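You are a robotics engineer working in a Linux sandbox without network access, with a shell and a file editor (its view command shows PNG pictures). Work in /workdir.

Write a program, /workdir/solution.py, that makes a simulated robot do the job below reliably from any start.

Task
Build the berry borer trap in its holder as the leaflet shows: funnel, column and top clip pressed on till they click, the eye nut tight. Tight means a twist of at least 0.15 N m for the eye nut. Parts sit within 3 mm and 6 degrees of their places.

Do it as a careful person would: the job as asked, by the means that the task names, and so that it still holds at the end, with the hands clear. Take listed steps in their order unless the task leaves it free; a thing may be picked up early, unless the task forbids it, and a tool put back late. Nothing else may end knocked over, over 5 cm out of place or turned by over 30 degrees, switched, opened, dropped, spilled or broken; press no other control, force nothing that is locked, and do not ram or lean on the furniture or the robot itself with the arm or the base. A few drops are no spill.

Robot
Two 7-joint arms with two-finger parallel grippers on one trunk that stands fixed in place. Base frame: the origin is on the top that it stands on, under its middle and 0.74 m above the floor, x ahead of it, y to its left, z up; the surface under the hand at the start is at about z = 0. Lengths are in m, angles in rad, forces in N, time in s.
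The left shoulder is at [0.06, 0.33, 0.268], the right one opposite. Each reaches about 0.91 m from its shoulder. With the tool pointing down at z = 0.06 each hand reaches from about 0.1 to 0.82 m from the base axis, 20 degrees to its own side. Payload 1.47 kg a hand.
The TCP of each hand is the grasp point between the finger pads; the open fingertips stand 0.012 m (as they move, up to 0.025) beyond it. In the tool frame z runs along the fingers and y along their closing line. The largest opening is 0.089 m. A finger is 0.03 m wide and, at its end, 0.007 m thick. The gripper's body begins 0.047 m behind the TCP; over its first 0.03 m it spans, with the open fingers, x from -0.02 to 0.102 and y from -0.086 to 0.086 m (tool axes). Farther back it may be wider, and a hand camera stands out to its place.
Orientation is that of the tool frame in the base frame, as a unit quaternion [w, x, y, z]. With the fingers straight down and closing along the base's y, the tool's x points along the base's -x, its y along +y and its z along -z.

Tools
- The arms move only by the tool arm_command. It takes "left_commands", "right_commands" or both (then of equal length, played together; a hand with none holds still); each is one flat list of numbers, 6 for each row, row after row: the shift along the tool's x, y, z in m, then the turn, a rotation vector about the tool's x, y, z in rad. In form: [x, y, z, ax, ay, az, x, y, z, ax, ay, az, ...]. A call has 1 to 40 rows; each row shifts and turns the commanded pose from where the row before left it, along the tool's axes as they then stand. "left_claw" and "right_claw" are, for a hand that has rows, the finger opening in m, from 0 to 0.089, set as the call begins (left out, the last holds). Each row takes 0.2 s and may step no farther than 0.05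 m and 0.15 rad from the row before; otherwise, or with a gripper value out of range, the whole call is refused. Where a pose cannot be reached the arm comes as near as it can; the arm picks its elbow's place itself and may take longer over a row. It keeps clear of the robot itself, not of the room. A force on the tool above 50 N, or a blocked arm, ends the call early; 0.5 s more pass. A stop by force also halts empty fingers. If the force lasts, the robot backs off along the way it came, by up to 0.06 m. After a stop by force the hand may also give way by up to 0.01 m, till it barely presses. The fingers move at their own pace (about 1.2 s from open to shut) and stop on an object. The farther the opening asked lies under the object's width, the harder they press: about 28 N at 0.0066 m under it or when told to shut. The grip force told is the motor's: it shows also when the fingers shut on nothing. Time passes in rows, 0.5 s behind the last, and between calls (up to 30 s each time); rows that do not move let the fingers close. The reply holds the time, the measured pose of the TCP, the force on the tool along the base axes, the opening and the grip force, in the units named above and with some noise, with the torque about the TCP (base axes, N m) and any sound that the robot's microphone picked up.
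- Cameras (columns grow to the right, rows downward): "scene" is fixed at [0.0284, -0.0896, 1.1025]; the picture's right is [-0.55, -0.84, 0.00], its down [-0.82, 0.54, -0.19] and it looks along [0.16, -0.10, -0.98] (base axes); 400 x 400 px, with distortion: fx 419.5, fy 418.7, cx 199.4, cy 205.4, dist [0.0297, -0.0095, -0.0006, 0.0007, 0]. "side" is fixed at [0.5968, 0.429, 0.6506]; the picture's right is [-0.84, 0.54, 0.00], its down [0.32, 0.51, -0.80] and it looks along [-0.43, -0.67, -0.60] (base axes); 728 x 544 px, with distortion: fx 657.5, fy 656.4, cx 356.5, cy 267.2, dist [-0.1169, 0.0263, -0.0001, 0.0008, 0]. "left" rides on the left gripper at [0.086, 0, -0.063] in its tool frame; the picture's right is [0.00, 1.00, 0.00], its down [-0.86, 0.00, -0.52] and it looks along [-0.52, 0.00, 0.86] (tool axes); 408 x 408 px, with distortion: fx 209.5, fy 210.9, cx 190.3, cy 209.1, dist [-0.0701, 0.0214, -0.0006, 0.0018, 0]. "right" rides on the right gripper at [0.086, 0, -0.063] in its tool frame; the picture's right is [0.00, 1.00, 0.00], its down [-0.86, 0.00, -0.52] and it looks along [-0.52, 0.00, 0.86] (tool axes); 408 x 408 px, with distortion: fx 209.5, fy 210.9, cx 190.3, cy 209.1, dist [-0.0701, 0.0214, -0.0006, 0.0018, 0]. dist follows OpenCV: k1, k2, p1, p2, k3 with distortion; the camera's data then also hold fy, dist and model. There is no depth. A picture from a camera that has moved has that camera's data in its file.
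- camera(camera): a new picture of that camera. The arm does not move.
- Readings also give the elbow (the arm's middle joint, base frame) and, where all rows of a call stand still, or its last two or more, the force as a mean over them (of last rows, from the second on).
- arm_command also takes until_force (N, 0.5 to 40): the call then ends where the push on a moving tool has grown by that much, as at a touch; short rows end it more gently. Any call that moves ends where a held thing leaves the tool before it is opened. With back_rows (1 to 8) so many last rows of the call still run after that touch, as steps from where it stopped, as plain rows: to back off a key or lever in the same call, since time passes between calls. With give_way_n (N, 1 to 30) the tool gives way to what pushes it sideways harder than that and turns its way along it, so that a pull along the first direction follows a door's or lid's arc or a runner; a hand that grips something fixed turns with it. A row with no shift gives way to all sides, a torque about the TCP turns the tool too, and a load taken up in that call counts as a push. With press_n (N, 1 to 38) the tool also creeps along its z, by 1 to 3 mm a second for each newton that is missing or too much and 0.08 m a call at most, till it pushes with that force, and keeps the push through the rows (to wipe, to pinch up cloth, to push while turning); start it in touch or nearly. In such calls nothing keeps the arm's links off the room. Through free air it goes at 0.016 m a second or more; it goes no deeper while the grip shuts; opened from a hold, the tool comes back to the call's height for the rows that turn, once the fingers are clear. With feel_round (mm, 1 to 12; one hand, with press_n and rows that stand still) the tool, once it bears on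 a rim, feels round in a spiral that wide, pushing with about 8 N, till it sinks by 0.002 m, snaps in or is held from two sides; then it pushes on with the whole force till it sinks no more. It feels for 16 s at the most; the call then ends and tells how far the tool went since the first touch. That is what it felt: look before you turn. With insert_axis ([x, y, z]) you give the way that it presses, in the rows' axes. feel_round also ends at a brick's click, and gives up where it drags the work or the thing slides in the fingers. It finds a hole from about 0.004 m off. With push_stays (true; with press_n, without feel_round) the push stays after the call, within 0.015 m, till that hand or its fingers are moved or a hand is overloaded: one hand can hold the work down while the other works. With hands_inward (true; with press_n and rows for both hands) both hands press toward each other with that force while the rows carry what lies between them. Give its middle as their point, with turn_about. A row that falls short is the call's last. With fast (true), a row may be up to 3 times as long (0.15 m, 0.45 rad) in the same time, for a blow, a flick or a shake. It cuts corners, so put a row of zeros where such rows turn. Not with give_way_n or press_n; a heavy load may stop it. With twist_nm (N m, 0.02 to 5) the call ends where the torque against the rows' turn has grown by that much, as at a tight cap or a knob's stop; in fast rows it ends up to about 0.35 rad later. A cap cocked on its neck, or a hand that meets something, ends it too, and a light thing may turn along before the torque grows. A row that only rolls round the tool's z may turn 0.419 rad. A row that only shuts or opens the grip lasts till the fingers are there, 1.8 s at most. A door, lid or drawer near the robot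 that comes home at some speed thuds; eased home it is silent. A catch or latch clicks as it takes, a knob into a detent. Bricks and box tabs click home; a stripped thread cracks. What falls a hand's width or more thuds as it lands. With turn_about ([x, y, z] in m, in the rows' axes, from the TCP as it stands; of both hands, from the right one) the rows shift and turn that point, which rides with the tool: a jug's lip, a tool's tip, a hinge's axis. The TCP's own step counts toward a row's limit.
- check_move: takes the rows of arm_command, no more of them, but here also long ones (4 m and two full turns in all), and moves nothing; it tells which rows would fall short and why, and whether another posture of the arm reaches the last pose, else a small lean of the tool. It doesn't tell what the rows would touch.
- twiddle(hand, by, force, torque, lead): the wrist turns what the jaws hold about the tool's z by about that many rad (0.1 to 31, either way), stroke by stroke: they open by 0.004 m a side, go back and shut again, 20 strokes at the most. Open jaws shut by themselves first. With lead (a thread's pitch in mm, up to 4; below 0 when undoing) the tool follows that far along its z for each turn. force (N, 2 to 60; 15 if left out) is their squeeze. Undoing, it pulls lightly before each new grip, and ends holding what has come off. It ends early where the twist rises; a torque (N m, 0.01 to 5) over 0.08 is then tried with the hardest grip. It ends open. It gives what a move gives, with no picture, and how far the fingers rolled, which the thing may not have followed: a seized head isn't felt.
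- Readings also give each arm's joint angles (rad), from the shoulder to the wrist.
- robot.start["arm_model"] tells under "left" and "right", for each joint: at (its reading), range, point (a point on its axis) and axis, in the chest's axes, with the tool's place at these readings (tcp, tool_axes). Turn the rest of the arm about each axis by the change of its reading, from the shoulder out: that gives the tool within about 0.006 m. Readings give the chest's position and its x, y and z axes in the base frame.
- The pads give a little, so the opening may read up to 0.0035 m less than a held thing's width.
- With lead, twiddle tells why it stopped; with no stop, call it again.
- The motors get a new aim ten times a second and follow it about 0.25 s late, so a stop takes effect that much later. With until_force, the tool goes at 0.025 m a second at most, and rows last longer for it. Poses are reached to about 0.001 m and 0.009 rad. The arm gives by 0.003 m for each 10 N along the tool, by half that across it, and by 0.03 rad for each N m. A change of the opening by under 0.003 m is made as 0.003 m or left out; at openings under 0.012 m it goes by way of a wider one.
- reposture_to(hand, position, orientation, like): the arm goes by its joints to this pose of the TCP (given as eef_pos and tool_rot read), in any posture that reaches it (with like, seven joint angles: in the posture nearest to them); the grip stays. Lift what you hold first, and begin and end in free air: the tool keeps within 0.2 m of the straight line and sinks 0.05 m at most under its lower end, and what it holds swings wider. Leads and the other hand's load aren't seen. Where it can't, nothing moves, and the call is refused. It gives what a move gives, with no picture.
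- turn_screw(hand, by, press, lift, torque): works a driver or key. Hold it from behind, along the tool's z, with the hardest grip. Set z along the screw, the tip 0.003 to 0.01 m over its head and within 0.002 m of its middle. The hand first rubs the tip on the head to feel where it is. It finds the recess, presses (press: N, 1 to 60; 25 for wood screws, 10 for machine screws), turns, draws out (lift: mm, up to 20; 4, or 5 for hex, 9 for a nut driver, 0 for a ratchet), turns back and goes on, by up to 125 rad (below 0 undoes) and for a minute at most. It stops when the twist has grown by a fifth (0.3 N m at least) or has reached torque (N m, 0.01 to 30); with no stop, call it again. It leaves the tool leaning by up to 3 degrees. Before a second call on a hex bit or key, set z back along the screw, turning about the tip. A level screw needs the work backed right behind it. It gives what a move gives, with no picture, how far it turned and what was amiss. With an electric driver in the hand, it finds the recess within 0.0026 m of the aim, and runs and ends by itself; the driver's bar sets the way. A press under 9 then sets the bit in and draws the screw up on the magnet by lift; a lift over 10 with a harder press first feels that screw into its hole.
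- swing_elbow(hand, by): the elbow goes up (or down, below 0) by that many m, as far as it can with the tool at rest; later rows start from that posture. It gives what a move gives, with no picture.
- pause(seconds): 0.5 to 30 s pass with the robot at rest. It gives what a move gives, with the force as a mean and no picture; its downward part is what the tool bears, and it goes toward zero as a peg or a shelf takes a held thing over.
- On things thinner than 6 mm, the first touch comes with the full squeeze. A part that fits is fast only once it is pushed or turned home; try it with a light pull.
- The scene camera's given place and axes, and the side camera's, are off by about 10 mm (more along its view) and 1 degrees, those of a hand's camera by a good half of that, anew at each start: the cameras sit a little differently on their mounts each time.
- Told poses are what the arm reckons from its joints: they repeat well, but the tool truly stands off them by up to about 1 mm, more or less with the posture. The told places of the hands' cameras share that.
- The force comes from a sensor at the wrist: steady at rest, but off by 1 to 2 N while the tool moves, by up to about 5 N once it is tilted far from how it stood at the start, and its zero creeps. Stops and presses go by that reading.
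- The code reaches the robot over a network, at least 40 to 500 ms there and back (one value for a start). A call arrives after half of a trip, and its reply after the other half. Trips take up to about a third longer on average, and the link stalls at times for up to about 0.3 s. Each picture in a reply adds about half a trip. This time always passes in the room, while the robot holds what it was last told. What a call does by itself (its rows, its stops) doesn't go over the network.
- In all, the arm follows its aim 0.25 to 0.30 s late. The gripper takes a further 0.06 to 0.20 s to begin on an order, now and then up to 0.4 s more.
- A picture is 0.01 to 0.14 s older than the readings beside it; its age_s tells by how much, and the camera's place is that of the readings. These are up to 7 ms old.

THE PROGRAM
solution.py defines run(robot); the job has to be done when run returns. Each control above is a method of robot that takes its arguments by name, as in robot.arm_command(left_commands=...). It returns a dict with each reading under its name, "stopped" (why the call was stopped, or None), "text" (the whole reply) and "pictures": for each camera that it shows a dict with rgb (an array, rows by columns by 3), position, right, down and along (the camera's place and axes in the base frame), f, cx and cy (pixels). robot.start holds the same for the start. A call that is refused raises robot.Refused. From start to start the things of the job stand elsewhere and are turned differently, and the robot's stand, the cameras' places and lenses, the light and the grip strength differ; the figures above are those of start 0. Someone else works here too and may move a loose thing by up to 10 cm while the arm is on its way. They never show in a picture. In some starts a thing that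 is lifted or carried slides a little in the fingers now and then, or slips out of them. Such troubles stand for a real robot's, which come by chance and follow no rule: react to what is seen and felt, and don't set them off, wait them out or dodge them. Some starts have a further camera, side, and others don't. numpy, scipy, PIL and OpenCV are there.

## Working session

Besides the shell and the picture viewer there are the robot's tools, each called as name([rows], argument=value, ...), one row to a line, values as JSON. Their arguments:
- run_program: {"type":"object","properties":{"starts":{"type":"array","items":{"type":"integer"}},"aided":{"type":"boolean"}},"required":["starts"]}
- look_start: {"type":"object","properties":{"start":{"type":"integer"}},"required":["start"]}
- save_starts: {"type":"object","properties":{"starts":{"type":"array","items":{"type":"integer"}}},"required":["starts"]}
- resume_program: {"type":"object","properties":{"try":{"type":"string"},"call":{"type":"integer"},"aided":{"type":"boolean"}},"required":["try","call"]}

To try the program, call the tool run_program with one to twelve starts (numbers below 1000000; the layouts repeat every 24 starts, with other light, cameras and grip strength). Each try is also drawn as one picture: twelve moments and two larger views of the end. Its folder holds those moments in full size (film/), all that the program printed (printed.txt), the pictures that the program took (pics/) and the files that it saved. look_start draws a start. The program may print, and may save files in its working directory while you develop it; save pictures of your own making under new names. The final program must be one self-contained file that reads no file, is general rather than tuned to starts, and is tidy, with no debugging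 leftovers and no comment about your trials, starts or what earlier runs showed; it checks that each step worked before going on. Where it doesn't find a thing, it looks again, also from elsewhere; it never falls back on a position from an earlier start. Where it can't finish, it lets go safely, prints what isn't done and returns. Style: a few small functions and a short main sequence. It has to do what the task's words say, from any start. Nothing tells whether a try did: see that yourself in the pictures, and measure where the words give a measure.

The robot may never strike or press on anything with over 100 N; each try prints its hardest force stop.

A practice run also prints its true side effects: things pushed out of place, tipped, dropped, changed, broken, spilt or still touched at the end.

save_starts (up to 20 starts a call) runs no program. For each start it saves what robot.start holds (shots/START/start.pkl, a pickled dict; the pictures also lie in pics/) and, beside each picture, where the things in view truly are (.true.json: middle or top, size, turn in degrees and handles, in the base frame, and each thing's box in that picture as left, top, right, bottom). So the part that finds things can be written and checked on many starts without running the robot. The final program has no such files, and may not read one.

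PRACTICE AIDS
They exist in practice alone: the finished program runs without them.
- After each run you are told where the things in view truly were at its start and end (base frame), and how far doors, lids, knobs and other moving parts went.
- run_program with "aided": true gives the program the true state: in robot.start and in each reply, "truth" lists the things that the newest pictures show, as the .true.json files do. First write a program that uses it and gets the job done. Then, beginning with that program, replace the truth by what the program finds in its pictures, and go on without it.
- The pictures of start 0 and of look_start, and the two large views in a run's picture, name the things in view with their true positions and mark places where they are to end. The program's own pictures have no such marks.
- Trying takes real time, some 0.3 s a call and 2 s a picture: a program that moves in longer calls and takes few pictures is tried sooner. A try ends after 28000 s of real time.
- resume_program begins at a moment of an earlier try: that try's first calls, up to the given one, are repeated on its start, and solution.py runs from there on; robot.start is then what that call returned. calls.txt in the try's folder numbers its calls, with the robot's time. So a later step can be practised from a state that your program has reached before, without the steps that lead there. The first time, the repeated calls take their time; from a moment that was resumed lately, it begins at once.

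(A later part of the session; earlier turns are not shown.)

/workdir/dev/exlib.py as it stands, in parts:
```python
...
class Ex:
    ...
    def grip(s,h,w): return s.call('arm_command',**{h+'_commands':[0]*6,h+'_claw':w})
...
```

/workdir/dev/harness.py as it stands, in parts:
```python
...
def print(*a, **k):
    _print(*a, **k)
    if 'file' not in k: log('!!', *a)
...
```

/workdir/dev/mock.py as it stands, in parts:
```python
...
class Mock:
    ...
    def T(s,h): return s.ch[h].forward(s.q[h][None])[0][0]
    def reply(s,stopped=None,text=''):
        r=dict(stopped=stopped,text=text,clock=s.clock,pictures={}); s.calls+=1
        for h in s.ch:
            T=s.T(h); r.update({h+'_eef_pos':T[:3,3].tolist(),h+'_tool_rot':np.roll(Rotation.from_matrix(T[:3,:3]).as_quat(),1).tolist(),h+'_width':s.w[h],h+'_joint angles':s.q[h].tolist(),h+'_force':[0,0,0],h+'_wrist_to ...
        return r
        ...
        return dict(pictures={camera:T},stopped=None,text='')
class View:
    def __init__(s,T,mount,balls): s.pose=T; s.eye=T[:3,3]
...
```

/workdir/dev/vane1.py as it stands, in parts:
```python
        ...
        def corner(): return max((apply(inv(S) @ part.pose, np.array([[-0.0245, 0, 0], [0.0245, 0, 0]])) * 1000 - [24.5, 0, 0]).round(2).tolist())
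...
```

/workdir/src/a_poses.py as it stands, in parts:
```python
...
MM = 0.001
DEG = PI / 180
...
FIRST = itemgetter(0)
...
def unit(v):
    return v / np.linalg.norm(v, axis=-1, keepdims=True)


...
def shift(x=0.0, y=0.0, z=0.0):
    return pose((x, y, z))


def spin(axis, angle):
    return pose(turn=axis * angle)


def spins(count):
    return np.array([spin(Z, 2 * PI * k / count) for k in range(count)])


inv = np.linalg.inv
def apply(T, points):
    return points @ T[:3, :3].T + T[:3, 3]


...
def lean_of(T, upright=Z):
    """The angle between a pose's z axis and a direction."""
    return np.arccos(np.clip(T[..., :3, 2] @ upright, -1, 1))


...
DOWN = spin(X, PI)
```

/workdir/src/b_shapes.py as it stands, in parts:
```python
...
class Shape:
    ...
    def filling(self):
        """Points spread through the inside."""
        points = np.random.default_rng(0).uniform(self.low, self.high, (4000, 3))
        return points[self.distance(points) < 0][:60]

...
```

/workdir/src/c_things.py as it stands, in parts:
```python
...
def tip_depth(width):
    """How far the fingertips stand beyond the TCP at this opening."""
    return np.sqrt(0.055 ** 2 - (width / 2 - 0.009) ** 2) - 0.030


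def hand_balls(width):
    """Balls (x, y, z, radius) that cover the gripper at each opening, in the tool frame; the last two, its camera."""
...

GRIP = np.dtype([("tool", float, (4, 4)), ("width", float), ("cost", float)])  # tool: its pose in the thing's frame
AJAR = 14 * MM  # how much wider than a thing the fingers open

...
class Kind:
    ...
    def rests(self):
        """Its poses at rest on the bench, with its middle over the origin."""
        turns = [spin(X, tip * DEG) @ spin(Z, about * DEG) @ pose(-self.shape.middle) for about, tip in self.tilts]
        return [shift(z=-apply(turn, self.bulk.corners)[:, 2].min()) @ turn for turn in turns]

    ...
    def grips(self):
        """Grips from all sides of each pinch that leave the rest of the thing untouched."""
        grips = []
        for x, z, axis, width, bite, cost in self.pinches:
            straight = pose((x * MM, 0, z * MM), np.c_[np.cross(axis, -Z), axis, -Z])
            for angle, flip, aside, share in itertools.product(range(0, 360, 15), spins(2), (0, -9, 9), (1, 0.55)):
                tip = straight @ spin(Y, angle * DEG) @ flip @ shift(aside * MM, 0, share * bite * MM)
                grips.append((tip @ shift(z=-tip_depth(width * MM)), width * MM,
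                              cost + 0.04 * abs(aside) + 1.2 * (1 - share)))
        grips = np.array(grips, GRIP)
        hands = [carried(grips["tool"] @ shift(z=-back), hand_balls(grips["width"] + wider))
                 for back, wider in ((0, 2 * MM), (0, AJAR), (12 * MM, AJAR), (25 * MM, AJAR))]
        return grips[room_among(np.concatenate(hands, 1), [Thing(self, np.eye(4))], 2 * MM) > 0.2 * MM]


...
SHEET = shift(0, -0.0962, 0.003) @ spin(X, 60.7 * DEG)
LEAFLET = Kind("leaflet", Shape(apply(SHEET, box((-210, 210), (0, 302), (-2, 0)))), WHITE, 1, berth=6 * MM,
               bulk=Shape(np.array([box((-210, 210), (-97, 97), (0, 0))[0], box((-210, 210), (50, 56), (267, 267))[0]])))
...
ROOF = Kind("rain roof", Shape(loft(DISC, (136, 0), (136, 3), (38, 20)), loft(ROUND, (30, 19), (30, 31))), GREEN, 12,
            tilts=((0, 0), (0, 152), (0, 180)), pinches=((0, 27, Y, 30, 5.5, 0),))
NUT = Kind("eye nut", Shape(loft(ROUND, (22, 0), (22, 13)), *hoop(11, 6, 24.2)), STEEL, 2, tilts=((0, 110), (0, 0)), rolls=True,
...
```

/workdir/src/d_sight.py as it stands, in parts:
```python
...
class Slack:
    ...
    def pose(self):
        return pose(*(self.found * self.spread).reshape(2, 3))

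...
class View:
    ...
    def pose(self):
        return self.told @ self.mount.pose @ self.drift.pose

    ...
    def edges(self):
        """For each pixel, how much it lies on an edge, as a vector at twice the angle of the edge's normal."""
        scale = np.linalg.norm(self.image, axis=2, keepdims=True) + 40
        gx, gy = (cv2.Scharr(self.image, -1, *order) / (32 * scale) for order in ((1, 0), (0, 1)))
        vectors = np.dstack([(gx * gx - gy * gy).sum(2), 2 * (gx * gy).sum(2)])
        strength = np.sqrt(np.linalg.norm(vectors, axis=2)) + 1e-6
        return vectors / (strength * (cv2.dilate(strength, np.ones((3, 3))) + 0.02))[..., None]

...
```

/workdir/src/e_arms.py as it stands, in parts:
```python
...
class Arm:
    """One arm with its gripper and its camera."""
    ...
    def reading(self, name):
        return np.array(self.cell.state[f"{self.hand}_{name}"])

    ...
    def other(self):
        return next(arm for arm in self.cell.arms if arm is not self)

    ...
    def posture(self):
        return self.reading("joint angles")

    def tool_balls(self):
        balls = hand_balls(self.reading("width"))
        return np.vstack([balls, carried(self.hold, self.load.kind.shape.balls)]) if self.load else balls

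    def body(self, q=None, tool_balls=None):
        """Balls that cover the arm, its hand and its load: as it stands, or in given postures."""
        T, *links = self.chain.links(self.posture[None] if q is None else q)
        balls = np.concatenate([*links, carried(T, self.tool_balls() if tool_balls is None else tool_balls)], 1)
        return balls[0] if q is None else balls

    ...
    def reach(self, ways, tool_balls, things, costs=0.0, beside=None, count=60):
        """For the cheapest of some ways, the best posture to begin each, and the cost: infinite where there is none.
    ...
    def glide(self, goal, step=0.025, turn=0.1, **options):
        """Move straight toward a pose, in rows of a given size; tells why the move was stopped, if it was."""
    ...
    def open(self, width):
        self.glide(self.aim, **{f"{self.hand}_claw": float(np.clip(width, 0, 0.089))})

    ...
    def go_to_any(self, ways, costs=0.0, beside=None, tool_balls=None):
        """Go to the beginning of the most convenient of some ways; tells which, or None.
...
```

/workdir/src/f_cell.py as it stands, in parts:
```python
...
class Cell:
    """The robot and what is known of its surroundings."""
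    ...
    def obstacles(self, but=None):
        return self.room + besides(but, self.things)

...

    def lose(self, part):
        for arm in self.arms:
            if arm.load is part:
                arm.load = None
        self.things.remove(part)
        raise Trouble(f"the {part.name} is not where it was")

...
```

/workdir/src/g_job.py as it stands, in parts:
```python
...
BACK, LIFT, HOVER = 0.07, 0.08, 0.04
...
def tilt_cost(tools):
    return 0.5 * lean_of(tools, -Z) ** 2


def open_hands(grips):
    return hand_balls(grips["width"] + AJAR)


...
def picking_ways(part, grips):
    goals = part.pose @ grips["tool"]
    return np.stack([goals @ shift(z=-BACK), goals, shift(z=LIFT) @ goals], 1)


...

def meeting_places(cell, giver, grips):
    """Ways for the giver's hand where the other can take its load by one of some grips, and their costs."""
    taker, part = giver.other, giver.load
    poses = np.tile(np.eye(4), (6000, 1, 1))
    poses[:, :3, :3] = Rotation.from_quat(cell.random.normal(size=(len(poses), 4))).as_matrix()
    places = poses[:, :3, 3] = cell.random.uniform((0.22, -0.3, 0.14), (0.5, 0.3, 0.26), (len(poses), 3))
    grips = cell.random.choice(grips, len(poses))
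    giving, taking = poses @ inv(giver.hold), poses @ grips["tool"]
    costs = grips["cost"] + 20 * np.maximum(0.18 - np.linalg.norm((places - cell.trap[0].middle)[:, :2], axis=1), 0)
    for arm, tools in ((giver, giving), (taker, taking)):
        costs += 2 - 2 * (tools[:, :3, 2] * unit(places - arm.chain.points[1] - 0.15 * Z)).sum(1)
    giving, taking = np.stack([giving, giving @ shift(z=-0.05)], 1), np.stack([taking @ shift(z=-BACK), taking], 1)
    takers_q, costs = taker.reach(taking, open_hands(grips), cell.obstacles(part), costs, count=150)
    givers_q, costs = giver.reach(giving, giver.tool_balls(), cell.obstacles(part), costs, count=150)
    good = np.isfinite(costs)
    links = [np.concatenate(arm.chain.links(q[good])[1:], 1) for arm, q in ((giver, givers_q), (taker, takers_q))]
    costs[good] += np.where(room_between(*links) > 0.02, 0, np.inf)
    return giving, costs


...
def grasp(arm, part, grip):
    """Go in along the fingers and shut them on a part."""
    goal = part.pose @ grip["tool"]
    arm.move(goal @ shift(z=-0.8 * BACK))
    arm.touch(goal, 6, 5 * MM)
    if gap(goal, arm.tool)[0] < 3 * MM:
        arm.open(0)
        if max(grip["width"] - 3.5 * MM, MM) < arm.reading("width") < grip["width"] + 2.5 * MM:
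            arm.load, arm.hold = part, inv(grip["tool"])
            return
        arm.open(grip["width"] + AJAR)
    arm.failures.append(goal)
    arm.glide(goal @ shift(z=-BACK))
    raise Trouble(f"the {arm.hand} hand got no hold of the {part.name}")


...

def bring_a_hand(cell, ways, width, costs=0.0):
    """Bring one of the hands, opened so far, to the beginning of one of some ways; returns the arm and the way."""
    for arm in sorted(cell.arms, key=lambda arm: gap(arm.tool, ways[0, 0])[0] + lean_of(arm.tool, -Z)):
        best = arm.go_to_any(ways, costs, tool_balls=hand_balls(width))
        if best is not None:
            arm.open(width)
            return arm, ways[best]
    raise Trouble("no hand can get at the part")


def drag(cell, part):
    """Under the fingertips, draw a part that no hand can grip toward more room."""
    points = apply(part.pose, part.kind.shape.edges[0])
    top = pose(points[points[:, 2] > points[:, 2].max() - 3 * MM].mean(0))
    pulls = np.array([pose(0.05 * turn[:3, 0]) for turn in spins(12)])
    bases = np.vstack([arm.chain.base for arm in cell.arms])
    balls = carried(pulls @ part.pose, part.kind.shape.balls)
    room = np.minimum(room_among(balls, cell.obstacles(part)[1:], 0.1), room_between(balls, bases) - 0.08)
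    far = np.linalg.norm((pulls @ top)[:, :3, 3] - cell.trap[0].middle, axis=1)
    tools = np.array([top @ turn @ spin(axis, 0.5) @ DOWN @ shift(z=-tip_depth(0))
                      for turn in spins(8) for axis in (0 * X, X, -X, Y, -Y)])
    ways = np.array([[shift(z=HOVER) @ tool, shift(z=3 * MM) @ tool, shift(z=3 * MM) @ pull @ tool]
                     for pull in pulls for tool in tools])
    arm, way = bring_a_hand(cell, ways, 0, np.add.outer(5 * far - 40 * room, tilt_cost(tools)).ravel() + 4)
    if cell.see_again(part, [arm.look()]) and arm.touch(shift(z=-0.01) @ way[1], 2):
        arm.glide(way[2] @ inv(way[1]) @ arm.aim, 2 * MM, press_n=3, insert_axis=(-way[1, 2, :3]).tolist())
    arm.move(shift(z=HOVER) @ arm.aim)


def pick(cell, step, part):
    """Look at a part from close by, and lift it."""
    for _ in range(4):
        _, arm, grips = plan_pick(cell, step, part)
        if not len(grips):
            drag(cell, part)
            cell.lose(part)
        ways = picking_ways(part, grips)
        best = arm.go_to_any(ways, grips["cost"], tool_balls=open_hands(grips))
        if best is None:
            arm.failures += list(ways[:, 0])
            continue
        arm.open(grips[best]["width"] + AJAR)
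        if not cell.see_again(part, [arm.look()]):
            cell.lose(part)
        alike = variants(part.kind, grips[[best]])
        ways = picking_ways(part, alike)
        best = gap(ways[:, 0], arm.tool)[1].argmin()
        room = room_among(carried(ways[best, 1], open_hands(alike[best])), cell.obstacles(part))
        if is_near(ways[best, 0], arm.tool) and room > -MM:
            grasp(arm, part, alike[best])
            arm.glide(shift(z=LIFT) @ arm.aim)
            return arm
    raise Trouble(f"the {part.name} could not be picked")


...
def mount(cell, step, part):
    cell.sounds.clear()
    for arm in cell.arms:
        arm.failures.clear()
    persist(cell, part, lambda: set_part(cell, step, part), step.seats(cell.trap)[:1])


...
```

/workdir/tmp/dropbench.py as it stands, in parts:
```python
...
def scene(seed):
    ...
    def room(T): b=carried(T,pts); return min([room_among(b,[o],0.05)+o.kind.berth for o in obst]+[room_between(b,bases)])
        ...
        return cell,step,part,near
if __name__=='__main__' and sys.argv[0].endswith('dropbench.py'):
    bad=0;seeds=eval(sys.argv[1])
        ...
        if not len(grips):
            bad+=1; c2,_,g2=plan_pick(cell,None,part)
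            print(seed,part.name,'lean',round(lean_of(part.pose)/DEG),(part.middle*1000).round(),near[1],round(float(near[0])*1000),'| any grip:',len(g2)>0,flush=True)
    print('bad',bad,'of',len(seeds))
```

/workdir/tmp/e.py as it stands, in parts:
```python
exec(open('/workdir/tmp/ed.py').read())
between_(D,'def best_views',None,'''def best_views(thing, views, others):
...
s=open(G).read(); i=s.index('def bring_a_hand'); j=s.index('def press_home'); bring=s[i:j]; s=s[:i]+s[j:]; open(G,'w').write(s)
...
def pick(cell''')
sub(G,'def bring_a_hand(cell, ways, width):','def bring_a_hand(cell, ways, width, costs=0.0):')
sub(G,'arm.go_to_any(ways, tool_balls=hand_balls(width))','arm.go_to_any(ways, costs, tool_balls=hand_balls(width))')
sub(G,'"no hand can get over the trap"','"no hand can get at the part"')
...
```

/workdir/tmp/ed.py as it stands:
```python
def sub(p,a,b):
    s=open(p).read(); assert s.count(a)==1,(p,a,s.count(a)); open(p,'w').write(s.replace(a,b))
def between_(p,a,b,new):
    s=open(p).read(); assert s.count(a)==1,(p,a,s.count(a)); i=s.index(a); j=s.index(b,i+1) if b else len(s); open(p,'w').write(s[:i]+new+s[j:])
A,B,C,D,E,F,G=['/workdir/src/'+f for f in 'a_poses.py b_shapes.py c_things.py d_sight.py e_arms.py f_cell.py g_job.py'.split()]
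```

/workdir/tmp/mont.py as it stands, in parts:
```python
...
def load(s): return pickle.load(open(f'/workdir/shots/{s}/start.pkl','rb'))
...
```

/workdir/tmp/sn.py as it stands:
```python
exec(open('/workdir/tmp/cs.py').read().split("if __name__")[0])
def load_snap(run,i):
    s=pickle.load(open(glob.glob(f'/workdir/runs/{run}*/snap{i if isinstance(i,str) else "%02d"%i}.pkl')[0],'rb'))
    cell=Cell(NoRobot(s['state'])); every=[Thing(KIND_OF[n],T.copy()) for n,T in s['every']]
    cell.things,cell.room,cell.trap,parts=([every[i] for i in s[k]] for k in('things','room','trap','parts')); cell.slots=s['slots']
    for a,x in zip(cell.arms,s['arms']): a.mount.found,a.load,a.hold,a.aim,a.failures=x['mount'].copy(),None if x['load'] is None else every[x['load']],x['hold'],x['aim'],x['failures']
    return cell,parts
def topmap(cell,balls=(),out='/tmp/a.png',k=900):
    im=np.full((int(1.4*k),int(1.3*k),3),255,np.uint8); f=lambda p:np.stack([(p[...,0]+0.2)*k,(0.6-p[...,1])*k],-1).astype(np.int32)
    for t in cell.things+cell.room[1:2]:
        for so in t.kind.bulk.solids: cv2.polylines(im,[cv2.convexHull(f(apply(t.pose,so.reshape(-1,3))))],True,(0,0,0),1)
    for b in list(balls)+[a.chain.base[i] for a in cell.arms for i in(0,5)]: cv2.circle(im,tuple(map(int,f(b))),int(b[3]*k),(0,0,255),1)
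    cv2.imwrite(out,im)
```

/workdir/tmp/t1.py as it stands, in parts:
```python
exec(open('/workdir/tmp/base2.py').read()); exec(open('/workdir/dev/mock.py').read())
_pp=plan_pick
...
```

```bash
cd /workdir; export OMP_NUM_THREADS=1 OPENBLAS_NUM_THREADS=1; cat > tmp/legs3.py <<'E'
exec(open('/workdir/tmp/sn.py').read())
# group refusals by start posture; print the nearest pair of balls
def seg(a,b,c,d):
    return cdist(np.linspace(a,b,12),np.linspace(c,d,12)).min()
rows=[]
for f in sorted(glob.glob('/workdir/runs/02[69]*/legs.txt')+glob.glob('/workdir/runs/030*/legs.txt')):
    run=f.split('/')[3]; cell,_=load_snap(run,0); last=None
    L=[json.loads(l) for l in open(f)]
    for key,g in itertools.groupby(L,key=lambda d:(d['hand'],tuple(d['left']),tuple(d['right']))):
        g=list(g); n=sum('refused' in d for d in g)
        if n>=4:
            d=g[0]; arm=cell.arms[d['hand']=='right']; a=np.array(d[d['hand']]); o=np.array(d[arm.other.hand])
            A=arm.body(a[None],hand_balls(0.089))[0]; B=arm.other.body(o[None],hand_balls(0.089))[0]
            D=cdist(A[:,:3],B[:,:3])-A[:,3:]-B[:,3]; i,j=np.unravel_index(D.argmin(),D.shape)
            print(run[-8:],n,'then ok' if 'refused' not in g[-1] else 'gave up',d['hand'][0],'room',round(D.min(),3),i,j,'q',a.round(1),'->',np.round(d['like'],1), 'ok->',np.round(g[-1]['like'],1))
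E
python3 tmp/legs3.py;  grep -v camera runs/029_start112/trace.txt | grep -B3 -A5 REFUSED | cut -c1-150 | uniq -c
```

```text
6_start0 15 then ok l room 0.247 9 28 q [ 0.4 -0.1  0.1  2.8 -0.9  0.2  0.7] -> [ 0.1  0.1 -0.   2.6 -1.3 -0.7 -0.2] ok-> [ 0.4 -0.4 -0.2  2.4 -1.2 -0.8  0.1]
6_start2 8 then ok r room 0.025 1 52 q [-0.1 -0.8  0.   2.8 -0.3  1.1 -1.6] -> [-0.5 -0.6  0.   2.8  0.   0.9 -2. ] ok-> [-0.  -0.8  0.3  2.6 -0.2  1.5 -1.6]
6_start2 6 then ok r room 0.026 1 52 q [-0.1 -0.7  0.2  2.3 -0.1  1.5 -1.4] -> [-0.5 -0.6  0.   2.8  0.   0.9 -2. ] ok-> [ 0.  -0.8 -0.   2.4 -0.1  1.7 -1.4]
6_start2 6 then ok r room 0.026 1 52 q [-0.1 -0.7 -0.2  2.3 -0.2  1.9 -1.5] -> [-0.5 -0.6  0.   2.8  0.   0.9 -2. ] ok-> [-0.1 -0.7 -0.4  2.1  0.1  1.6 -1.2]
6_start2 14 gave up r room 0.026 1 52 q [-0.1 -0.5 -0.2  2.2 -0.2  1.1 -1. ] -> [-0.5 -0.6  0.   2.8  0.   0.9 -2. ] ok-> [-0.2 -0.8  0.   2.6 -0.3  1.3 -1.7]
6_start6 6 then ok r room 0.413 5 4 q [ 0.2 -0.1  0.1  2.5  0.2  0.9  0.6] -> [ 0.8  0.2  0.   2.4 -0.3 -0.5  2.5] ok-> [ 0.7  0.  -0.   2.3  1.9  0.5  0.5]
6_start8 21 then ok l room 0.228 46 4 q [ 0.6 -0.4  0.1  2.3 -2.4 -1.5  0.7] -> [ 0.7 -0.   0.2  2.1 -0.8  0.5  0.3] ok-> [ 1.2 -0.5 -0.2  2.2 -2.3 -0.3  0.2]
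6_start8 24 then ok l room 0.127 38 5 q [ 1.2 -0.5 -0.2  2.3 -2.2 -0.3  0.1] -> [ 1.1  0.2 -0.   1.9 -0.   1.   0.4] ok-> [ 0.8 -0.5 -0.3  2.  -1.3 -0.3  1. ]
start104 5 then ok l room 0.234 46 4 q [ 0.7 -0.5  0.   2.3 -2.5 -1.2  0.5] -> [ 1.2 -0.1  0.   2.4 -0.6  0.4  1. ] ok-> [ 0.9 -0.6  0.2  1.7 -2.2 -0.9  0.5]
start104 8 gave up l room 0.046 54 5 q [ 0.8 -0.1  0.3  1.4 -2.1 -0.2 -0. ] -> [ 0.9  0.1 -0.   2.1  0.7  0.9 -1.7] ok-> [ 1.  -0.6  0.2  2.1 -0.2  0.8 -1.6]
start106 6 then ok l room 0.181 29 1 q [1.  0.9 0.1 0.4 0.1 1.7 2.1] -> [ 1.3  0.7 -0.   0.8 -0.1  1.9 -0.3] ok-> [ 0.7  0.3 -0.1  0.9  0.1  2.2  1.4]
start110 11 then ok r room 0.427 8 52 q [ 0.3  0.1 -0.   2.2 -0.2  1.3 -0.2] -> [ 0.8  0.1 -0.1  2.4 -0.3 -0.   1.5] ok-> [ 0.2 -0.4 -0.3  2.1 -1.   0.4 -0.6]
start110 19 then ok r room 0.455 1 0 q [ 0.2 -0.4 -0.3  2.1 -1.   0.4 -0.6] -> [ 0.8  0.2 -0.   2.5 -0.  -1.   2.6] ok-> [ 0.6 -0.4 -0.   2.7  0.7  0.5  1.7]
start111 4 then ok r room 0.041 1 46 q [0.3 0.3 0.  1.9 0.2 2.  0.2] -> [-0.8 -0.6 -0.   2.2 -0.   1.5 -0. ] ok-> [0.3 0.2 0.  1.8 0.3 2.1 0.3]
start112 8 then ok r room 0.025 1 54 q [-0.4  0.2 -0.   2.2  0.6  1.6 -1.3] -> [-0.8 -0.6 -0.   2.2 -0.   1.5 -1.6] ok-> [-0.4  0.1  0.1  2.1  0.2  2.  -1.5]
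start112 11 then ok r room 0.025 1 51 q [-0.4  0.1  0.   2.1  0.2  2.  -1.5] -> [-0.8 -0.6 -0.   2.2 -0.   1.5 -1.6] ok-> [-0.4 -0.2  0.3  1.9  0.4  2.2 -2. ]
start112 4 then ok r room 0.025 1 51 q [-0.3 -0.2  0.3  1.9  0.4  2.2 -2. ] -> [-0.8 -0.6 -0.   2.2 -0.   1.5 -1.6] ok-> [-0.4 -0.4  0.   1.7  0.   1.9 -1.6]
start112 5 then ok r room 0.025 1 54 q [-0.4 -0.4 -0.   1.7 -0.   1.9 -1.6] -> [-0.8 -0.6 -0.   2.2 -0.   1.5 -1.6] ok-> [-0.4 -0.5 -0.   2.  -0.   1.7 -1.6]
start112 6 then ok r room 0.025 1 54 q [-0.4 -0.5 -0.   2.  -0.   1.7 -1.6] -> [-0.8 -0.6 -0.   2.2 -0.   1.5 -1.6] ok-> [-0.4 -0.6 -0.   2.1 -0.   1.6 -1.6]
start112 12 then ok r room 0.025 1 54 q [-0.4 -0.6 -0.   2.1 -0.   1.6 -1.6] -> [-0.8 -0.6 -0.   2.2 -0.   1.5 -1.6] ok-> [-0.4 -0.7 -0.   1.9 -0.   2.  -1.6]
start112 11 then ok r room 0.025 1 51 q [-0.4 -0.7 -0.   1.9 -0.   2.  -1.5] -> [-0.8 -0.6 -0.   2.2 -0.   1.5 -1.6] ok-> [-0.4 -0.7 -0.   1.9 -0.   2.  -1.6]
start112 5 then ok r room 0.025 1 51 q [-0.4 -0.7 -0.   1.9 -0.   2.  -1.5] -> [-0.8 -0.6 -0.   2.2 -0.   1.5 -1.6] ok-> [-0.4 -0.6 -0.   2.1 -0.   1.6 -1.6]
start112 16 then ok r room 0.025 1 51 q [-0.4 -0.5 -0.   2.  -0.   1.7 -1.6] -> [-0.8 -0.6 -0.   2.2 -0.   1.5 -1.6] ok-> [-0.4 -0.4  0.   1.7  0.   1.9 -1.6]
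start112 16 then ok r room 0.025 1 51 q [-0.4 -0.4 -0.   1.7 -0.   1.9 -1.6] -> [-0.8 -0.6 -0.   2.2 -0.   1.5 -1.6] ok-> [-0.4 -0.7  0.   1.6  0.   2.  -1.6]
start112 7 then ok r room 0.025 1 51 q [-0.4 -0.7  0.   1.6  0.   2.  -1.6] -> [-0.8 -0.6 -0.   2.2 -0.   1.5 -1.6] ok-> [-0.4 -0.6 -0.   1.6 -0.   2.1 -1.5]
start112 10 then ok r room 0.025 1 51 q [-0.4 -0.6 -0.   1.6 -0.   2.1 -1.5] -> [-0.8 -0.6 -0.   2.2 -0.   1.5 -1.6] ok-> [-0.4 -0.6 -0.   1.5 -0.   2.2 -1.5]
start112 15 then ok r room 0.025 1 51 q [-0.4 -0.6 -0.   1.5 -0.   2.2 -1.5] -> [-0.8 -0.6 -0.   2.2 -0.   1.5 -1.6] ok-> [-0.4 -0.6 -0.   1.6 -0.1  2.4 -1.6]
start112 12 then ok r room 0.025 1 51 q [-0.4 -0.6 -0.   1.6 -0.1  2.4 -1.6] -> [-0.8 -0.6 -0.   2.2 -0.   1.5 -1.6] ok-> [-0.3 -0.7 -0.1  1.9  0.1  2.  -1.8]
start112 14 then ok r room 0.024 1 51 q [-0.3 -0.7 -0.1  1.9  0.1  2.  -1.8] -> [-0.8 -0.6 -0.   2.2 -0.   1.5 -1.6] ok-> [-0.4 -0.9 -0.   2.1  0.   1.9 -1.5]
start112 12 then ok r room 0.025 1 54 q [-0.4 -0.9 -0.   2.1  0.   1.9 -1.5] -> [-0.8 -0.6 -0.   2.2 -0.   1.5 -1.6] ok-> [-0.3 -0.9 -0.1  2.3 -0.   1.8 -1.4]
start112 11 then ok r room 0.025 1 51 q [-0.3 -0.9 -0.2  2.3 -0.   1.8 -1.4] -> [-0.8 -0.6 -0.   2.2 -0.   1.5 -1.6] ok-> [-0.4 -0.8 -0.   2.2 -0.   1.8 -1.6]
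start112 21 then ok r room 0.025 1 51 q [-0.4 -0.8 -0.   2.1 -0.   1.8 -1.5] -> [-0.8 -0.6 -0.   2.2 -0.   1.5 -1.6] ok-> [-0.4 -0.7 -0.4  2.   0.5  1.5 -1.8]
start112 56 then ok r room 0.025 1 51 q [-0.4 -0.7 -0.4  2.   0.5  1.5 -1.8] -> [-0.8 -0.6 -0.   2.2 -0.   1.5 -1.6] ok-> [-0.3 -0.7 -0.2  1.5 -0.1  2.3 -1.7]
start112 16 then ok r room 0.025 1 51 q [-0.3 -0.7 -0.2  1.5 -0.1  2.3 -1.8] -> [-0.8 -0.6 -0.   2.2 -0.   1.5 -1.6] ok-> [-0.4 -0.6  0.1  1.5 -0.   2.5 -2. ]
start112 14 then ok r room 0.025 1 51 q [-0.4 -0.6  0.1  1.5 -0.   2.5 -2. ] -> [-0.8 -0.6 -0.   2.2 -0.   1.5 -1.6] ok-> [-0.4 -0.5  0.2  1.5  0.1  2.2 -1.3]
start112 13 then ok r room 0.025 1 54 q [-0.4 -0.5  0.2  1.5  0.1  2.1 -1.3] -> [-0.8 -0.6 -0.   2.2 -0.   1.5 -1.6] ok-> [-0.4 -0.4  0.2  1.4  0.1  2.1 -1.3]
start112 21 then ok r room 0.025 1 54 q [-0.4 -0.4  0.2  1.4  0.1  2.1 -1.3] -> [-0.8 -0.6 -0.   2.2 -0.   1.5 -1.6] ok-> [-0.4 -0.2  0.   1.2  0.   2.1 -1.6]
start112 10 then ok r room 0.024 1 54 q [-0.4 -0.2 -0.   1.2  0.   2.1 -1.6] -> [-0.8 -0.4 -0.   1.6 -0.   1.9 -1.6] ok-> [-0.3 -0.2 -0.1  1.4 -0.1  2.1 -1.4]
start112 7 gave up r room 0.025 1 51 q [-0.3 -0.2 -0.1  1.4 -0.1  2.1 -1.4] -> [-0.8 -0.6 -0.   2.2 -0.   1.5 -1.6] ok-> [-0.1 -0.6 -0.   2.2 -0.   1.5 -1.6]
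start116 7 then ok r room 0.236 8 4 q [ 1.4 -0.4  0.1  2.8  2.1 -0.4 -1.5] -> [ 0.7 -0.4 -0.   2.8  1.9  0.9 -2.3] ok-> [ 1.3 -0.3  0.1  2.8  2.3 -0.2 -0.9]
start116 9 then ok l room 0.349 46 1 q [ 0.2 -0.2  0.   2.7 -1.2 -0.6 -2.1] -> [ 1.2  0.1 -0.   1.8 -0.1  0.7  0.2] ok-> [ 0.5 -0.1 -0.2  2.3 -0.9  0.6 -0.3]
      1 111 arm_co L pick>grasp>touch {'until_force': 6, 'rows': '12:[-0.1, -0.0, 56.0][0.0, -0.0, -0.1]'} t203 p[132.0, -212.2, 29.5] w49.6 F[0.8, -0.3, 0.2]
      1 112 arm_co L pick>grasp>open {'left_claw': 0.0} t204 p[131.8, -212.6, 29.2] w36.0 F[1.0, -0.2, 0.2] 
      1 113 arm_co L pick {'rows': '4:[40.0, 0.1, -69.3][0.0, 0.0, 0.0]'} t205 p[132.1, -211.7, 110.0] w36.0 F[0.5, -0.1, 0.2] 
      2    REFUSED reposture_to right present>hand_over>go_to_any>make_room>retire>go it found no way there; nothing moved
      1 114 repost R present>hand_over>go_to_any>make_room>retire>go  t209 p[376.5, -312.9, 148.0] w88.8 F[-0.6, 0.0, -0.2] 
      8    REFUSED reposture_to right present>hand_over>go_to_any>make_room>retire>go it found no way there; nothing moved
      1 115 repost R present>hand_over>go_to_any>make_room>retire>go  t211 p[298.6, -356.5, 228.4] w88.8 F[-0.3, 0.0, -0.5] 
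     11    REFUSED reposture_to right present>hand_over>go_to_any>make_room>retire>go it found no way there; nothing moved
      1 116 repost R present>hand_over>go_to_any>make_room>retire>go  t213 p[307.6, -247.6, 377.8] w88.8 F[-0.3, -0.1, -0.6] 
      4    REFUSED reposture_to right present>hand_over>go_to_any>make_room>retire>go it found no way there; nothing moved
      1 117 repost R present>hand_over>go_to_any>make_room>retire>go  t215 p[331.7, -457.8, 489.5] w88.8 F[0.2, 0.1, -0.1] 
      5    REFUSED reposture_to right present>hand_over>go_to_any>make_room>retire>go it found no way there; nothing moved
      1 118 repost R present>hand_over>go_to_any>make_room>retire>go  t217 p[332.0, -457.8, 419.9] w88.8 F[0.3, -0.4, -0.4] 
      6    REFUSED reposture_to right present>hand_over>go_to_any>make_room>retire>go it found no way there; nothing moved
      1 119 repost R present>hand_over>go_to_any>make_room>retire>go  t218 p[331.7, -457.4, 400.0] w88.8 F[0.3, 0.2, -0.2] 
     12    REFUSED reposture_to right present>hand_over>go_to_any>make_room>retire>go it found no way there; nothing moved
      1 120 repost R present>hand_over>go_to_any>make_room>retire>go  t220 p[241.3, -414.5, 490.8] w88.8 F[0.3, -0.7, -0.2] 
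     11    REFUSED reposture_to right present>hand_over>go_to_any>make_room>retire>go it found no way there; nothing moved
      1 121 repost R present>hand_over>go_to_any>make_room>retire>go  t222 p[241.5, -414.5, 490.4] w88.8 F[0.0, -0.5, -0.2] 
      5    REFUSED reposture_to right present>hand_over>go_to_any>make_room>retire>go it found no way there; nothing moved
      1 122 repost R present>hand_over>go_to_any>make_room>retire>go  t223 p[331.7, -456.9, 400.0] w88.8 F[0.1, -0.2, 0.0] 
      3    REFUSED reposture_to right present>hand_over>go_to_any>make_room>retire>go it found no way there; nothing moved
      1 123 repost R present>hand_over>go_to_any>make_room>retire>go  t224 p[331.8, -456.9, 420.3] w88.8 F[0.3, -0.6, -0.4] 
     16    REFUSED reposture_to right present>hand_over>go_to_any>make_room>retire>go it found no way there; nothing moved
      1 124 repost R present>hand_over>go_to_any>make_room>retire>go  t226 p[331.9, -457.0, 490.8] w88.8 F[0.4, -0.3, 0.0] 
     16    REFUSED reposture_to right present>hand_over>go_to_any>make_room>retire>go it found no way there; nothing moved
      1 125 repost R present>hand_over>go_to_any>make_room>retire>go  t229 p[274.3, -400.4, 566.0] w88.8 F[0.0, -0.7, -0.2] 
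      7    REFUSED reposture_to right present>hand_over>go_to_any>make_room>retire>go it found no way there; nothing moved
      1 126 repost R present>hand_over>go_to_any>make_room>retire>go  t231 p[241.6, -414.3, 540.0] w88.8 F[0.2, -0.2, -0.6] 
     10    REFUSED reposture_to right present>hand_over>go_to_any>make_room>retire>go it found no way there; nothing moved
      1 127 repost R present>hand_over>go_to_any>make_room>retire>go  t233 p[241.0, -414.0, 560.3] w88.8 F[0.0, -0.5, -0.5] 
     15    REFUSED reposture_to right present>hand_over>go_to_any>make_room>retire>go it found no way there; nothing moved
      1 128 repost R present>hand_over>go_to_any>make_room>retire>go  t234 p[157.5, -396.1, 531.8] w88.8 F[0.5, -0.4, -0.5] 
     12    REFUSED reposture_to right present>hand_over>go_to_any>make_room>retire>go it found no way there; nothing moved
      1 129 repost R present>hand_over>go_to_any>make_room>retire>go  t236 p[249.9, -389.4, 485.9] w88.8 F[-0.8, -0.5, -0.6] 
     14    REFUSED reposture_to right present>hand_over>go_to_any>make_room>retire>go it found no way there; nothing moved
      1 130 repost R present>hand_over>go_to_any>make_room>retire>go  t238 p[210.9, -391.1, 453.3] w88.8 F[-0.1, -0.1, -0.5] 
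     12    REFUSED reposture_to right present>hand_over>go_to_any>make_room>retire>go it found no way there; nothing moved
      1 131 repost R present>hand_over>go_to_any>make_room>retire>go  t241 p[232.4, -426.9, 380.8] w88.8 F[-0.1, -0.5, -0.6] 
     11    REFUSED reposture_to right present>hand_over>go_to_any>make_room>retire>go it found no way there; nothing moved
      1 132 repost R present>hand_over>go_to_any>make_room>retire>go  t242 p[241.4, -414.7, 420.3] w88.8 F[0.4, -0.1, -0.3] 
     21    REFUSED reposture_to right present>hand_over>go_to_any>make_room>retire>go it found no way there; nothing moved
      1 133 repost R present>hand_over>go_to_any>make_room>retire>go  t246 p[328.9, -493.4, 551.7] w88.8 F[0.2, -0.5, -0.3] 
     56    REFUSED reposture_to right present>hand_over>go_to_any>make_room>retire>go it found no way there; nothing moved
      1 134 repost R present>hand_over>go_to_any>make_room>retire>go  t251 p[162.6, -461.0, 569.5] w88.8 F[0.1, -0.4, -0.4] 
     16    REFUSED reposture_to right present>hand_over>go_to_any>make_room>retire>go it found no way there; nothing moved
      1 135 repost R present>hand_over>go_to_any>make_room>retire>go  t253 p[158.3, -345.0, 559.8] w88.8 F[0.2, -0.2, -0.5] 
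     14    REFUSED reposture_to right present>hand_over>go_to_any>make_room>retire>go it found no way there; nothing moved
      1 136 repost R present>hand_over>go_to_any>make_room>retire>go  t256 p[284.8, -315.4, 549.6] w88.8 F[0.3, -0.5, -0.5] 
     13    REFUSED reposture_to right present>hand_over>go_to_any>make_room>retire>go it found no way there; nothing moved
      1 137 repost R present>hand_over>go_to_any>make_room>retire>go  t258 p[339.1, -340.8, 549.7] w88.8 F[0.1, -0.1, -0.9] 
     21    REFUSED reposture_to right present>hand_over>go_to_any>make_room>retire>go it found no way there; nothing moved
      1 138 repost R present>hand_over>go_to_any>make_room>retire>go  t260 p[331.1, -457.9, 569.4] w88.8 F[0.7, -0.7, -0.6] 
     10    REFUSED reposture_to right present>hand_over>go_to_any>make_room>retire>go it found no way there; nothing moved
      1 139 repost R present>hand_over>go_to_any>make_room>retire>go  t262 p[328.2, -505.0, 532.4] w88.8 F[0.5, -0.4, -0.6] 
      7    REFUSED reposture_to right present>hand_over>go_to_any>make_room>retire>go it found no way there; nothing moved
      1 140 repost L present>hand_over>go_to_any>make_room>retire>go  t265 p[150.4, -82.4, 258.9] w36.0 F[0.7, -0.1, -0.2] 
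      1 141 repost L present>hand_over>go_to_any>make_room>retire>go  t267 p[331.1, 456.6, 350.1] w36.0 F[0.1, 0.1, 0.1] 
      1 142 repost R present>hand_over>go_to_any>make_room>retire>go  t269 p[272.0, -542.5, 350.2] w88.8 F[0.0, -0.5, -0.2] 
      1 143 repost L present>hand_over>go  t274 p[369.2, 79.0, 251.1] w36.0 F[1.5, -0.1, 0.0] 
      1 144 repost R present>hand_over>go  t277 p[367.1, -35.7, 320.7] w88.8 F[-0.8, -0.7, -0.4] 
```

```bash
cd /workdir; export OMP_NUM_THREADS=1 OPENBLAS_NUM_THREADS=1; cat > tmp/e1.py <<'E'
exec(open('/workdir/tmp/ed.py').read())
sub(C,'''            straight = pose((x * MM, 0, z * MM), np.c_[np.cross(axis, -Z), axis, -Z])
''','''            across = unit(np.cross(axis, -Z))
            straight = pose((x * MM, 0, z * MM), np.c_[across, axis, np.cross(across, axis)])
''')
sub(C,"pinches=((0, 27, Y, 30, 5.5, 0),))","pinches=((0, 27, Y, 30, 5.5, 0), (62, 1.9, unit(X + 2.9 * Z), 6, 4, 1.5)))")
sub(C,"berth=6 * MM","berth=3 * MM")
between_(G,'def drag(','def pick(','')
sub(G,'''def meeting_places(''','''def rough_grips(part):
    """Grips from above across any side of a part, good enough to get it out of a corner."""
    points, centre = apply(part.pose, part.kind.shape.edges[0]), apply(part.pose, part.kind.shape.filling.mean(0))
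    grips = []
    for turn, tilt, lean, aside in itertools.product(spins(24), np.arange(-3, 4) * 0.3, (0, -0.35, 0.35), (0, -1, 1, -2, 2)):
        tip = pose(centre) @ turn @ spin(X, lean) @ spin(Y, tilt) @ DOWN @ shift(x=aside * (0.003 + part.kind.shape.radius / 6))
        tip = tip @ shift(z=min((tip[2, 3] - 15 * MM * abs(tip[2, 0]) - 0.5 * MM) / -tip[2, 2], 8 * MM))
        x, y, z = apply(inv(tip), points).T
        held, beyond = (y[(np.abs(x) < 15 * MM + more) & (z < more)] for more in (-0.5 * MM, 2 * MM))
        if len(held) and np.ptp(beyond) < min(np.ptp(held) + 6 * MM, 0.089 - AJAR):
            tool = tip @ shift(0, (held.max() + held.min()) / 2, -tip_depth(np.ptp(held)))
            grips.append((inv(part.pose) @ tool, np.ptp(held), tilt_cost(tool) + abs(lean) + 0.3 * abs(aside)))
    return np.array(grips, GRIP)


def plan_rough_pick(cell, part):
    grips, plans = rough_grips(part), []
    for arm in cell.arms:
        totals = arm.reach(picking_ways(part, grips), open_hands(grips), cell.obstacles(part), grips["cost"], count=200)[1]
        plans.append((totals.min(initial=np.inf), arm, grips[np.isfinite(totals)]))
    return min(plans, key=FIRST)


def meeting_places(''')
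E
python3 tmp/e1.py; sed -i "s/c2,_,g2=plan_pick(cell,None,part)/t=time.time(); c2,_,g2=plan_rough_pick(cell,part)/; s/'| any grip:',len(g2)>0/'| rough:',len(g2),round(c2,1),round(time.time()-t,1)/" tmp/dropbench.py; S=$(cat /tmp/r1.txt /tmp/r2.txt | grep -v bad | cut -d' ' -f1 | tr '\n' ','); echo $S > /tmp/seeds.txt; (python3 tmp/dropbench.py "[$S][::2]" > /tmp/r3.txt &  python3 tmp/dropbench.py "[$S][1::2]" > /tmp/r4.txt; wait); cat /tmp/r3.txt /tmp/r4.txt | sort -k2,3 | cut -c1-200
```

```text
bad 15 of 29
bad 17 of 29
143 column lean 90 [ 453. -253.   17.] top clip 38 | rough: 125 0.3 0.9
263 column lean 90 [454. -44.  17.] leaflet 10 | rough: 139 0.8 0.8
63 column lean 0 [ 198. -271.   42.] holder 1 | rough: 4 2.1 0.6
109 eye nut lean 110 [ 188. -197.    8.] holder 11 | rough: 4 1.6 0.4
129 eye nut lean 0 [ 168. -144.   19.] holder 33 | rough: 72 1.0 0.7
139 eye nut lean 110 [458.  91.   8.] leaflet 1 | rough: 20 1.0 0.4
159 eye nut lean 0 [ 399. -111.   19.] holder 12 | rough: 0 inf 0.4
229 eye nut lean 0 [87. -8. 19.] camera mast 25 | rough: 69 1.0 0.7
259 eye nut lean 0 [ 271. -128.   19.] holder 0 | rough: 1 1.5 0.4
269 eye nut lean 110 [ 512. -268.    8.] leaflet 0 | rough: 16 1.2 0.4
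59 eye nut lean 0 [606.  -7.  19.] leaflet 6 | rough: 12 1.2 0.4
79 eye nut lean 0 [ 304. -199.   19.] holder 1 | rough: 2 1.7 0.4
156 lure vial lean 0 [ 215. -297.   26.] holder 11 | rough: 1 2.6 0.5
147 top clip lean 90 [ 228. -242.   23.] rack 0 | rough: 151 0.4 0.8
267 top clip lean 112 [ 353. -174.   17.] holder 7 | rough: 64 1.0 0.7
27 top clip lean 112 [375. -69.  17.] holder 1 | rough: 76 0.6 0.6
115 vane lean 90 [ -37. -281.    2.] base 0 | rough: 10 1.0 0.5
125 vane lean 90 [ 107. -140.    2.] top clip 0 | rough: 44 0.6 0.4
134 vane lean 90 [ 158. -330.    2.] base 1 | rough: 7 1.8 0.5
165 vane lean 90 [ 179. -176.    2.] holder 1 | rough: 4 0.9 0.3
195 vane lean 90 [ 606. -499.    2.] leaflet 1 | rough: 7 0.8 0.3
204 vane lean 90 [ 147. -302.    2.] base 1 | rough: 0 inf 0.5
205 vane lean 90 [ 77. -58.   2.] camera mast 1 | rough: 10 0.9 0.3
215 vane lean 90 [ 369. -258.    2.] holder 1 | rough: 15 0.9 0.3
254 vane lean 90 [ 250. -312.    2.] holder 26 | rough: 18 1.3 0.3
274 vane lean 90 [ 234. -316.    2.] holder 5 | rough: 3 1.4 0.3
284 vane lean 90 [  18. -247.    2.] base 1 | rough: 1 2.0 0.5
44 vane lean 90 [ 203. -278.    2.] holder 5 | rough: 1 2.0 0.3
45 vane lean 90 [ 150. -236.    2.] base 33 | rough: 8 1.1 0.5
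74 vane lean 90 [ 174. -187.    2.] holder 13 | rough: 9 0.8 0.3
75 vane lean 90 [ 376. -190.    2.] holder 0 | rough: 4 1.2 0.3
94 vane lean 90 [ 331. -157.    2.] rack 0 | rough: 1 1.2 0.3
```

```bash
cd /workdir; export OMP_NUM_THREADS=1 OPENBLAS_NUM_THREADS=1; cat > tmp/e1.py <<'E'
exec(open('/workdir/tmp/ed.py').read())
sub(C,'''GRIP = np.dtype([("tool", float, (4, 4)), ("width", float), ("cost", float)])  # tool: its pose in the thing's frame
''','''# A grip: the tool's pose in the thing's frame, and so on. In a rough one the thing may settle anyhow.
GRIP = np.dtype([("tool", float, (4, 4)), ("width", float), ("cost", float), ("rough", bool)])
''')
sub(C,"1.2 * (1 - share)))","1.2 * (1 - share), False))")
sub(G,"0.3 * abs(aside)))","0.3 * abs(aside), True))")
sub(G,'''    return np.stack([goals @ shift(z=-BACK), goals, shift(z=LIFT) @ goals], 1)
''','''    before = goals @ shift(z=-BACK)
    return np.stack([before, goals, np.where(grips["rough"][:, None, None], before, shift(z=LIFT) @ goals)], 1)
''')
sub(G,'''        if max(grip["width"] - 3.5 * MM, MM) < arm.reading("width") < grip["width"] + 2.5 * MM:
''','''        width = arm.reading("width")
        if width > MM and (grip["rough"] or -4 * MM < width - grip["width"] < 2.5 * MM):
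''')
sub(G,'''            drag(cell, part)
            cell.lose(part)
''','''            _, arm, grips = plan_rough_pick(cell, part)
        if not len(grips):
            cell.lose(part, "offers no grip")
''')
sub(G,'''            arm.glide(shift(z=LIFT) @ arm.aim)
            return arm
''','''            arm.glide(ways[best, 2])
            if not alike[best]["rough"]:
                return arm
            put_down(cell, arm)
            cell.lose(part, "was moved into the open")
''')
sub(F,"def lose(self, part):","def lose(self, part, why=\"is not where it was\"):\n        \"\"\"Give up what is known of a part's place, so that it is sought anew.\"\"\"")
sub(F,'''f"the {part.name} is not where it was"''','''f"the {part.name} {why}"''')
sub(G,"def bring_a_hand(cell, ways, width, costs=0.0):","def bring_a_hand(cell, ways, width):")
sub(G,"arm.go_to_any(ways, costs, tool_balls=hand_balls(width))","arm.go_to_any(ways, tool_balls=hand_balls(width))")
E
python3 tmp/e1.py; cat > tmp/hobench.py <<'E'
# mock mount of dropped parts with slips
exec(open('/workdir/tmp/dropbench.py').read().split("if __name__")[0])
exec(open('/workdir/dev/mock.py').read().split("class View")[0])
class View:
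    def __init__(s,T,mount,balls): s.pose=T; s.eye=T[:3,3]
Cell.see_again=lambda *a:True
def is_seated(*a): return True
def see_load(cell,arm,views):
    if SL['n']>0 and SL['rng'].random()<0.7:
        SL['n']-=1; r=SL['rng']; c=shift(z=tip_depth(arm.reading('width'))-0.005)
        arm.hold=c@shift(r.normal()*0.003,0,abs(r.normal())*0.002)@spin(Y,r.normal()*0.3)@inv(c)@arm.hold; arm.load.pose=arm.tool@arm.hold; LOG.append('slip')
    return True
Cell.see_load=see_load
def seek(cell,t,places=()):
    t.pose=pose(t.middle*[1,1,0])@spin(Z,SL['rng'].uniform(0,7))@t.kind.rests[SL['rng'].integers(len(t.kind.rests))]; cell.things.append(t)
Cell.seek=seek
_grasp,_pd=grasp,put_down
def grasp(arm,part,grip):
    arm.cell.robot.next_width=grip['width']; _grasp(arm,part,grip); arm.cell.robot.next_width=0; LOG.append(arm.hand[0].upper())
def put_down(cell,arm):
    p=arm.load; _pd(cell,arm); LOG.append('down')
    if min(abs(lean_of(p.pose)-lean_of(r)) for r in p.kind.rests)>0.05: cell.things.remove(p); seek(cell,p)
_print=print
def print(*a,**k): LOG.append('['+str(a[0]).replace('the ','')+']')
def setup(seed):
    global LOG,SL
    cell,step,part,near=scene(seed); m=Mock(0); m.start=cell.state; LOG=[]; SL=dict(n=seed%3,rng=np.random.default_rng(seed))
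    for a in cell.arms: h=a.hand; m.ch[h]=a.chain; m.q[h]=a.posture; m.w[h]=float(a.reading('width')); m.cmd[h]=m.T(h)
    cell.robot=m; cell.state.update(m.reply())
    for a in cell.arms: a.aim=a.tool
    return cell,step,part,near
if sys.argv[0].endswith('hobench.py'):
  for seed in eval(sys.argv[1]):
    cell,step,part,near=setup(seed); t=time.time(); info=f"{seed} {part.name} {lean_of(part.pose)/DEG:.0f}"
    try: mount(cell,step,part)
    except Trouble as e: LOG.append('FAILED')
    if any('[' in l and 'open' not in l for l in LOG) or time.time()-t>60: _print(info,f'{time.time()-t:.0f}s',' '.join(LOG).replace(part.name+' ',''),flush=True)
E
(timeout 560 python3 tmp/hobench.py "range(0,60)" > /tmp/r3.txt 2>&1 &  timeout 560 python3 tmp/hobench.py "range(60,120)" > /tmp/r4.txt 2>&1; wait); cat /tmp/r3.txt /tmp/r4.txt | cut -c1-260
```

```text
7 top clip 112 5s R slip down [could not be passed to other hand] R
63 column 0 8s L [there is no way to put down]
82 funnel 52 11s L down [could not be passed to other hand] L
118 rain roof 180 177s [could not be picked] [could not be picked] [could not be picked] [could not be picked] [could not be picked] [could not be picked] [could not be picked] [could not be picked] [could not be picked] [could not be picked] FAILED
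```

```bash
cd /workdir; export OMP_NUM_THREADS=1 OPENBLAS_NUM_THREADS=1; cat > tmp/h2.py <<'E'
exec(open('/workdir/tmp/hobench.py').read())
_g=Arm.go_to_any; _t=Arm.travel; _tk=takers
def g(s,ways,costs=0.0,beside=None,tool_balls=None):
    r=_g(s,ways,costs,beside,tool_balls); who=sys._getframe(1).f_code.co_name
    if r is None: _print('  go',s.hand,who,'ways',len(ways),'finite',np.isfinite(np.broadcast_to(costs,len(ways))).sum(),'room here',s.room(s.posture[None],s.tool_balls(),s.cell.obstacles(s.load),s.other.body()).round(4))
    return r
def t(s,goals,*a):
    r=_t(s,goals,*a)
    if r is None: _print('    travel failed',len(goals),s.posture.round(1),goals[0].round(1))
    return r
def takers(kind,costs,givers):
    r=_tk(kind,costs,givers)
    if len(givers)==1: _print('  takers',np.isfinite(costs).sum(),len(costs),np.isfinite(r[1]).sum())
    return r
Arm.go_to_any=g; Arm.travel=t
def print(*a): 
    _print(*a)
    if 'open' not in str(a[0]): raise KeyboardInterrupt
for seed in eval(sys.argv[1]):
    cell,step,part,near=setup(seed); _print(seed,part.name,part.middle,near)
    try: mount(cell,step,part)
    except KeyboardInterrupt: pass
E
python3 tmp/h2.py 7,63,82,118 | uniq -c
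```

```text
      1 7 top clip [ 0.461  -0.3867  0.0166] (np.float64(0.04224747030396565), 'rack')
      1   go right present ways 4 finite 4 room here [0.05]
      1   takers 110 260 12
      3   takers 110 260 0
      1 the top clip could not be passed to the other hand
      1 63 column [ 0.1975 -0.2705  0.0425] (np.float64(0.0006575996756088692), 'holder')
      1     travel failed 3 [ 1.2  0.4  0.   1.5 -0.   1.2  1.3] [ 1.5  0.3  0.   2.2 -1.8  0.6  2.3]
      1     travel failed 10 [ 1.5  0.3 -0.   2.2 -1.8  0.6  2.3] [ 1.4  0.1  0.   2.4 -1.   1.2  2.4]
      1     travel failed 12 [ 1.5  0.3 -0.   2.2 -1.8  0.6  2.3] [ 1.3  0.1  0.   2.3 -1.   1.1  2.3]
      1   go left put_down ways 680 finite 680 room here [0.0064]
      1 there is no way to put the column down
      1 82 funnel [-0.0152  0.1174  0.0459] (np.float64(0.0005906052574772211), 'camera mast')
      1     travel failed 1 [ 1.2  0.5  0.   1.5 -0.   1.1  1.2] [ 2.6  0.3  0.   2.3 -0.5  1.5 -1.5]
      2     travel failed 2 [ 2.6  0.  -0.   2.4 -0.5  1.6 -1.6] [1.  0.7 0.  1.1 0.4 1.6 1. ]
      1   go left present ways 4 finite 4 room here [0.0044]
      4   takers 52 184 0
      1     travel failed 8 [ 2.6  0.  -0.   2.4 -0.5  1.6 -1.6] [ 0.8 -0.1  0.   2.2 -0.6  1.1 -1.3]
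      1 the funnel could not be passed to the other hand
      1 118 rain roof [ 0.3236 -0.6156  0.0155] (np.float64(0.2), 'catch jar')
      2     travel failed 12 [-0.8 -0.6 -0.   2.2 -0.   1.5  0. ] [-0.   0.8 -0.   1.8 -0.8  1.7  1.2]
      1   go right pick ways 189 finite 189 room here [0.05]
      2     travel failed 1 [-0.8 -0.6 -0.   2.2 -0.   1.5  0. ] [-2.   0.2 -0.   3.   1.4  1.3 -1.4]
      1   go right pick ways 2 finite 2 room here [0.05]
      2     travel failed 2 [-0.8 -0.6 -0.   2.2 -0.   1.5  0. ] [-0.7 -1.6 -2.   2.9  1.9 -0.4  0.6]
      1   go right pick ways 6 finite 6 room here [0.05]
      2     travel failed 2 [-0.8 -0.6 -0.   2.2 -0.   1.5  0. ] [ 0.3  0.3  0.   2.9 -1.5  1.3  1.7]
      1   go right pick ways 7 finite 7 room here [0.05]
      1 the rain roof could not be picked
```

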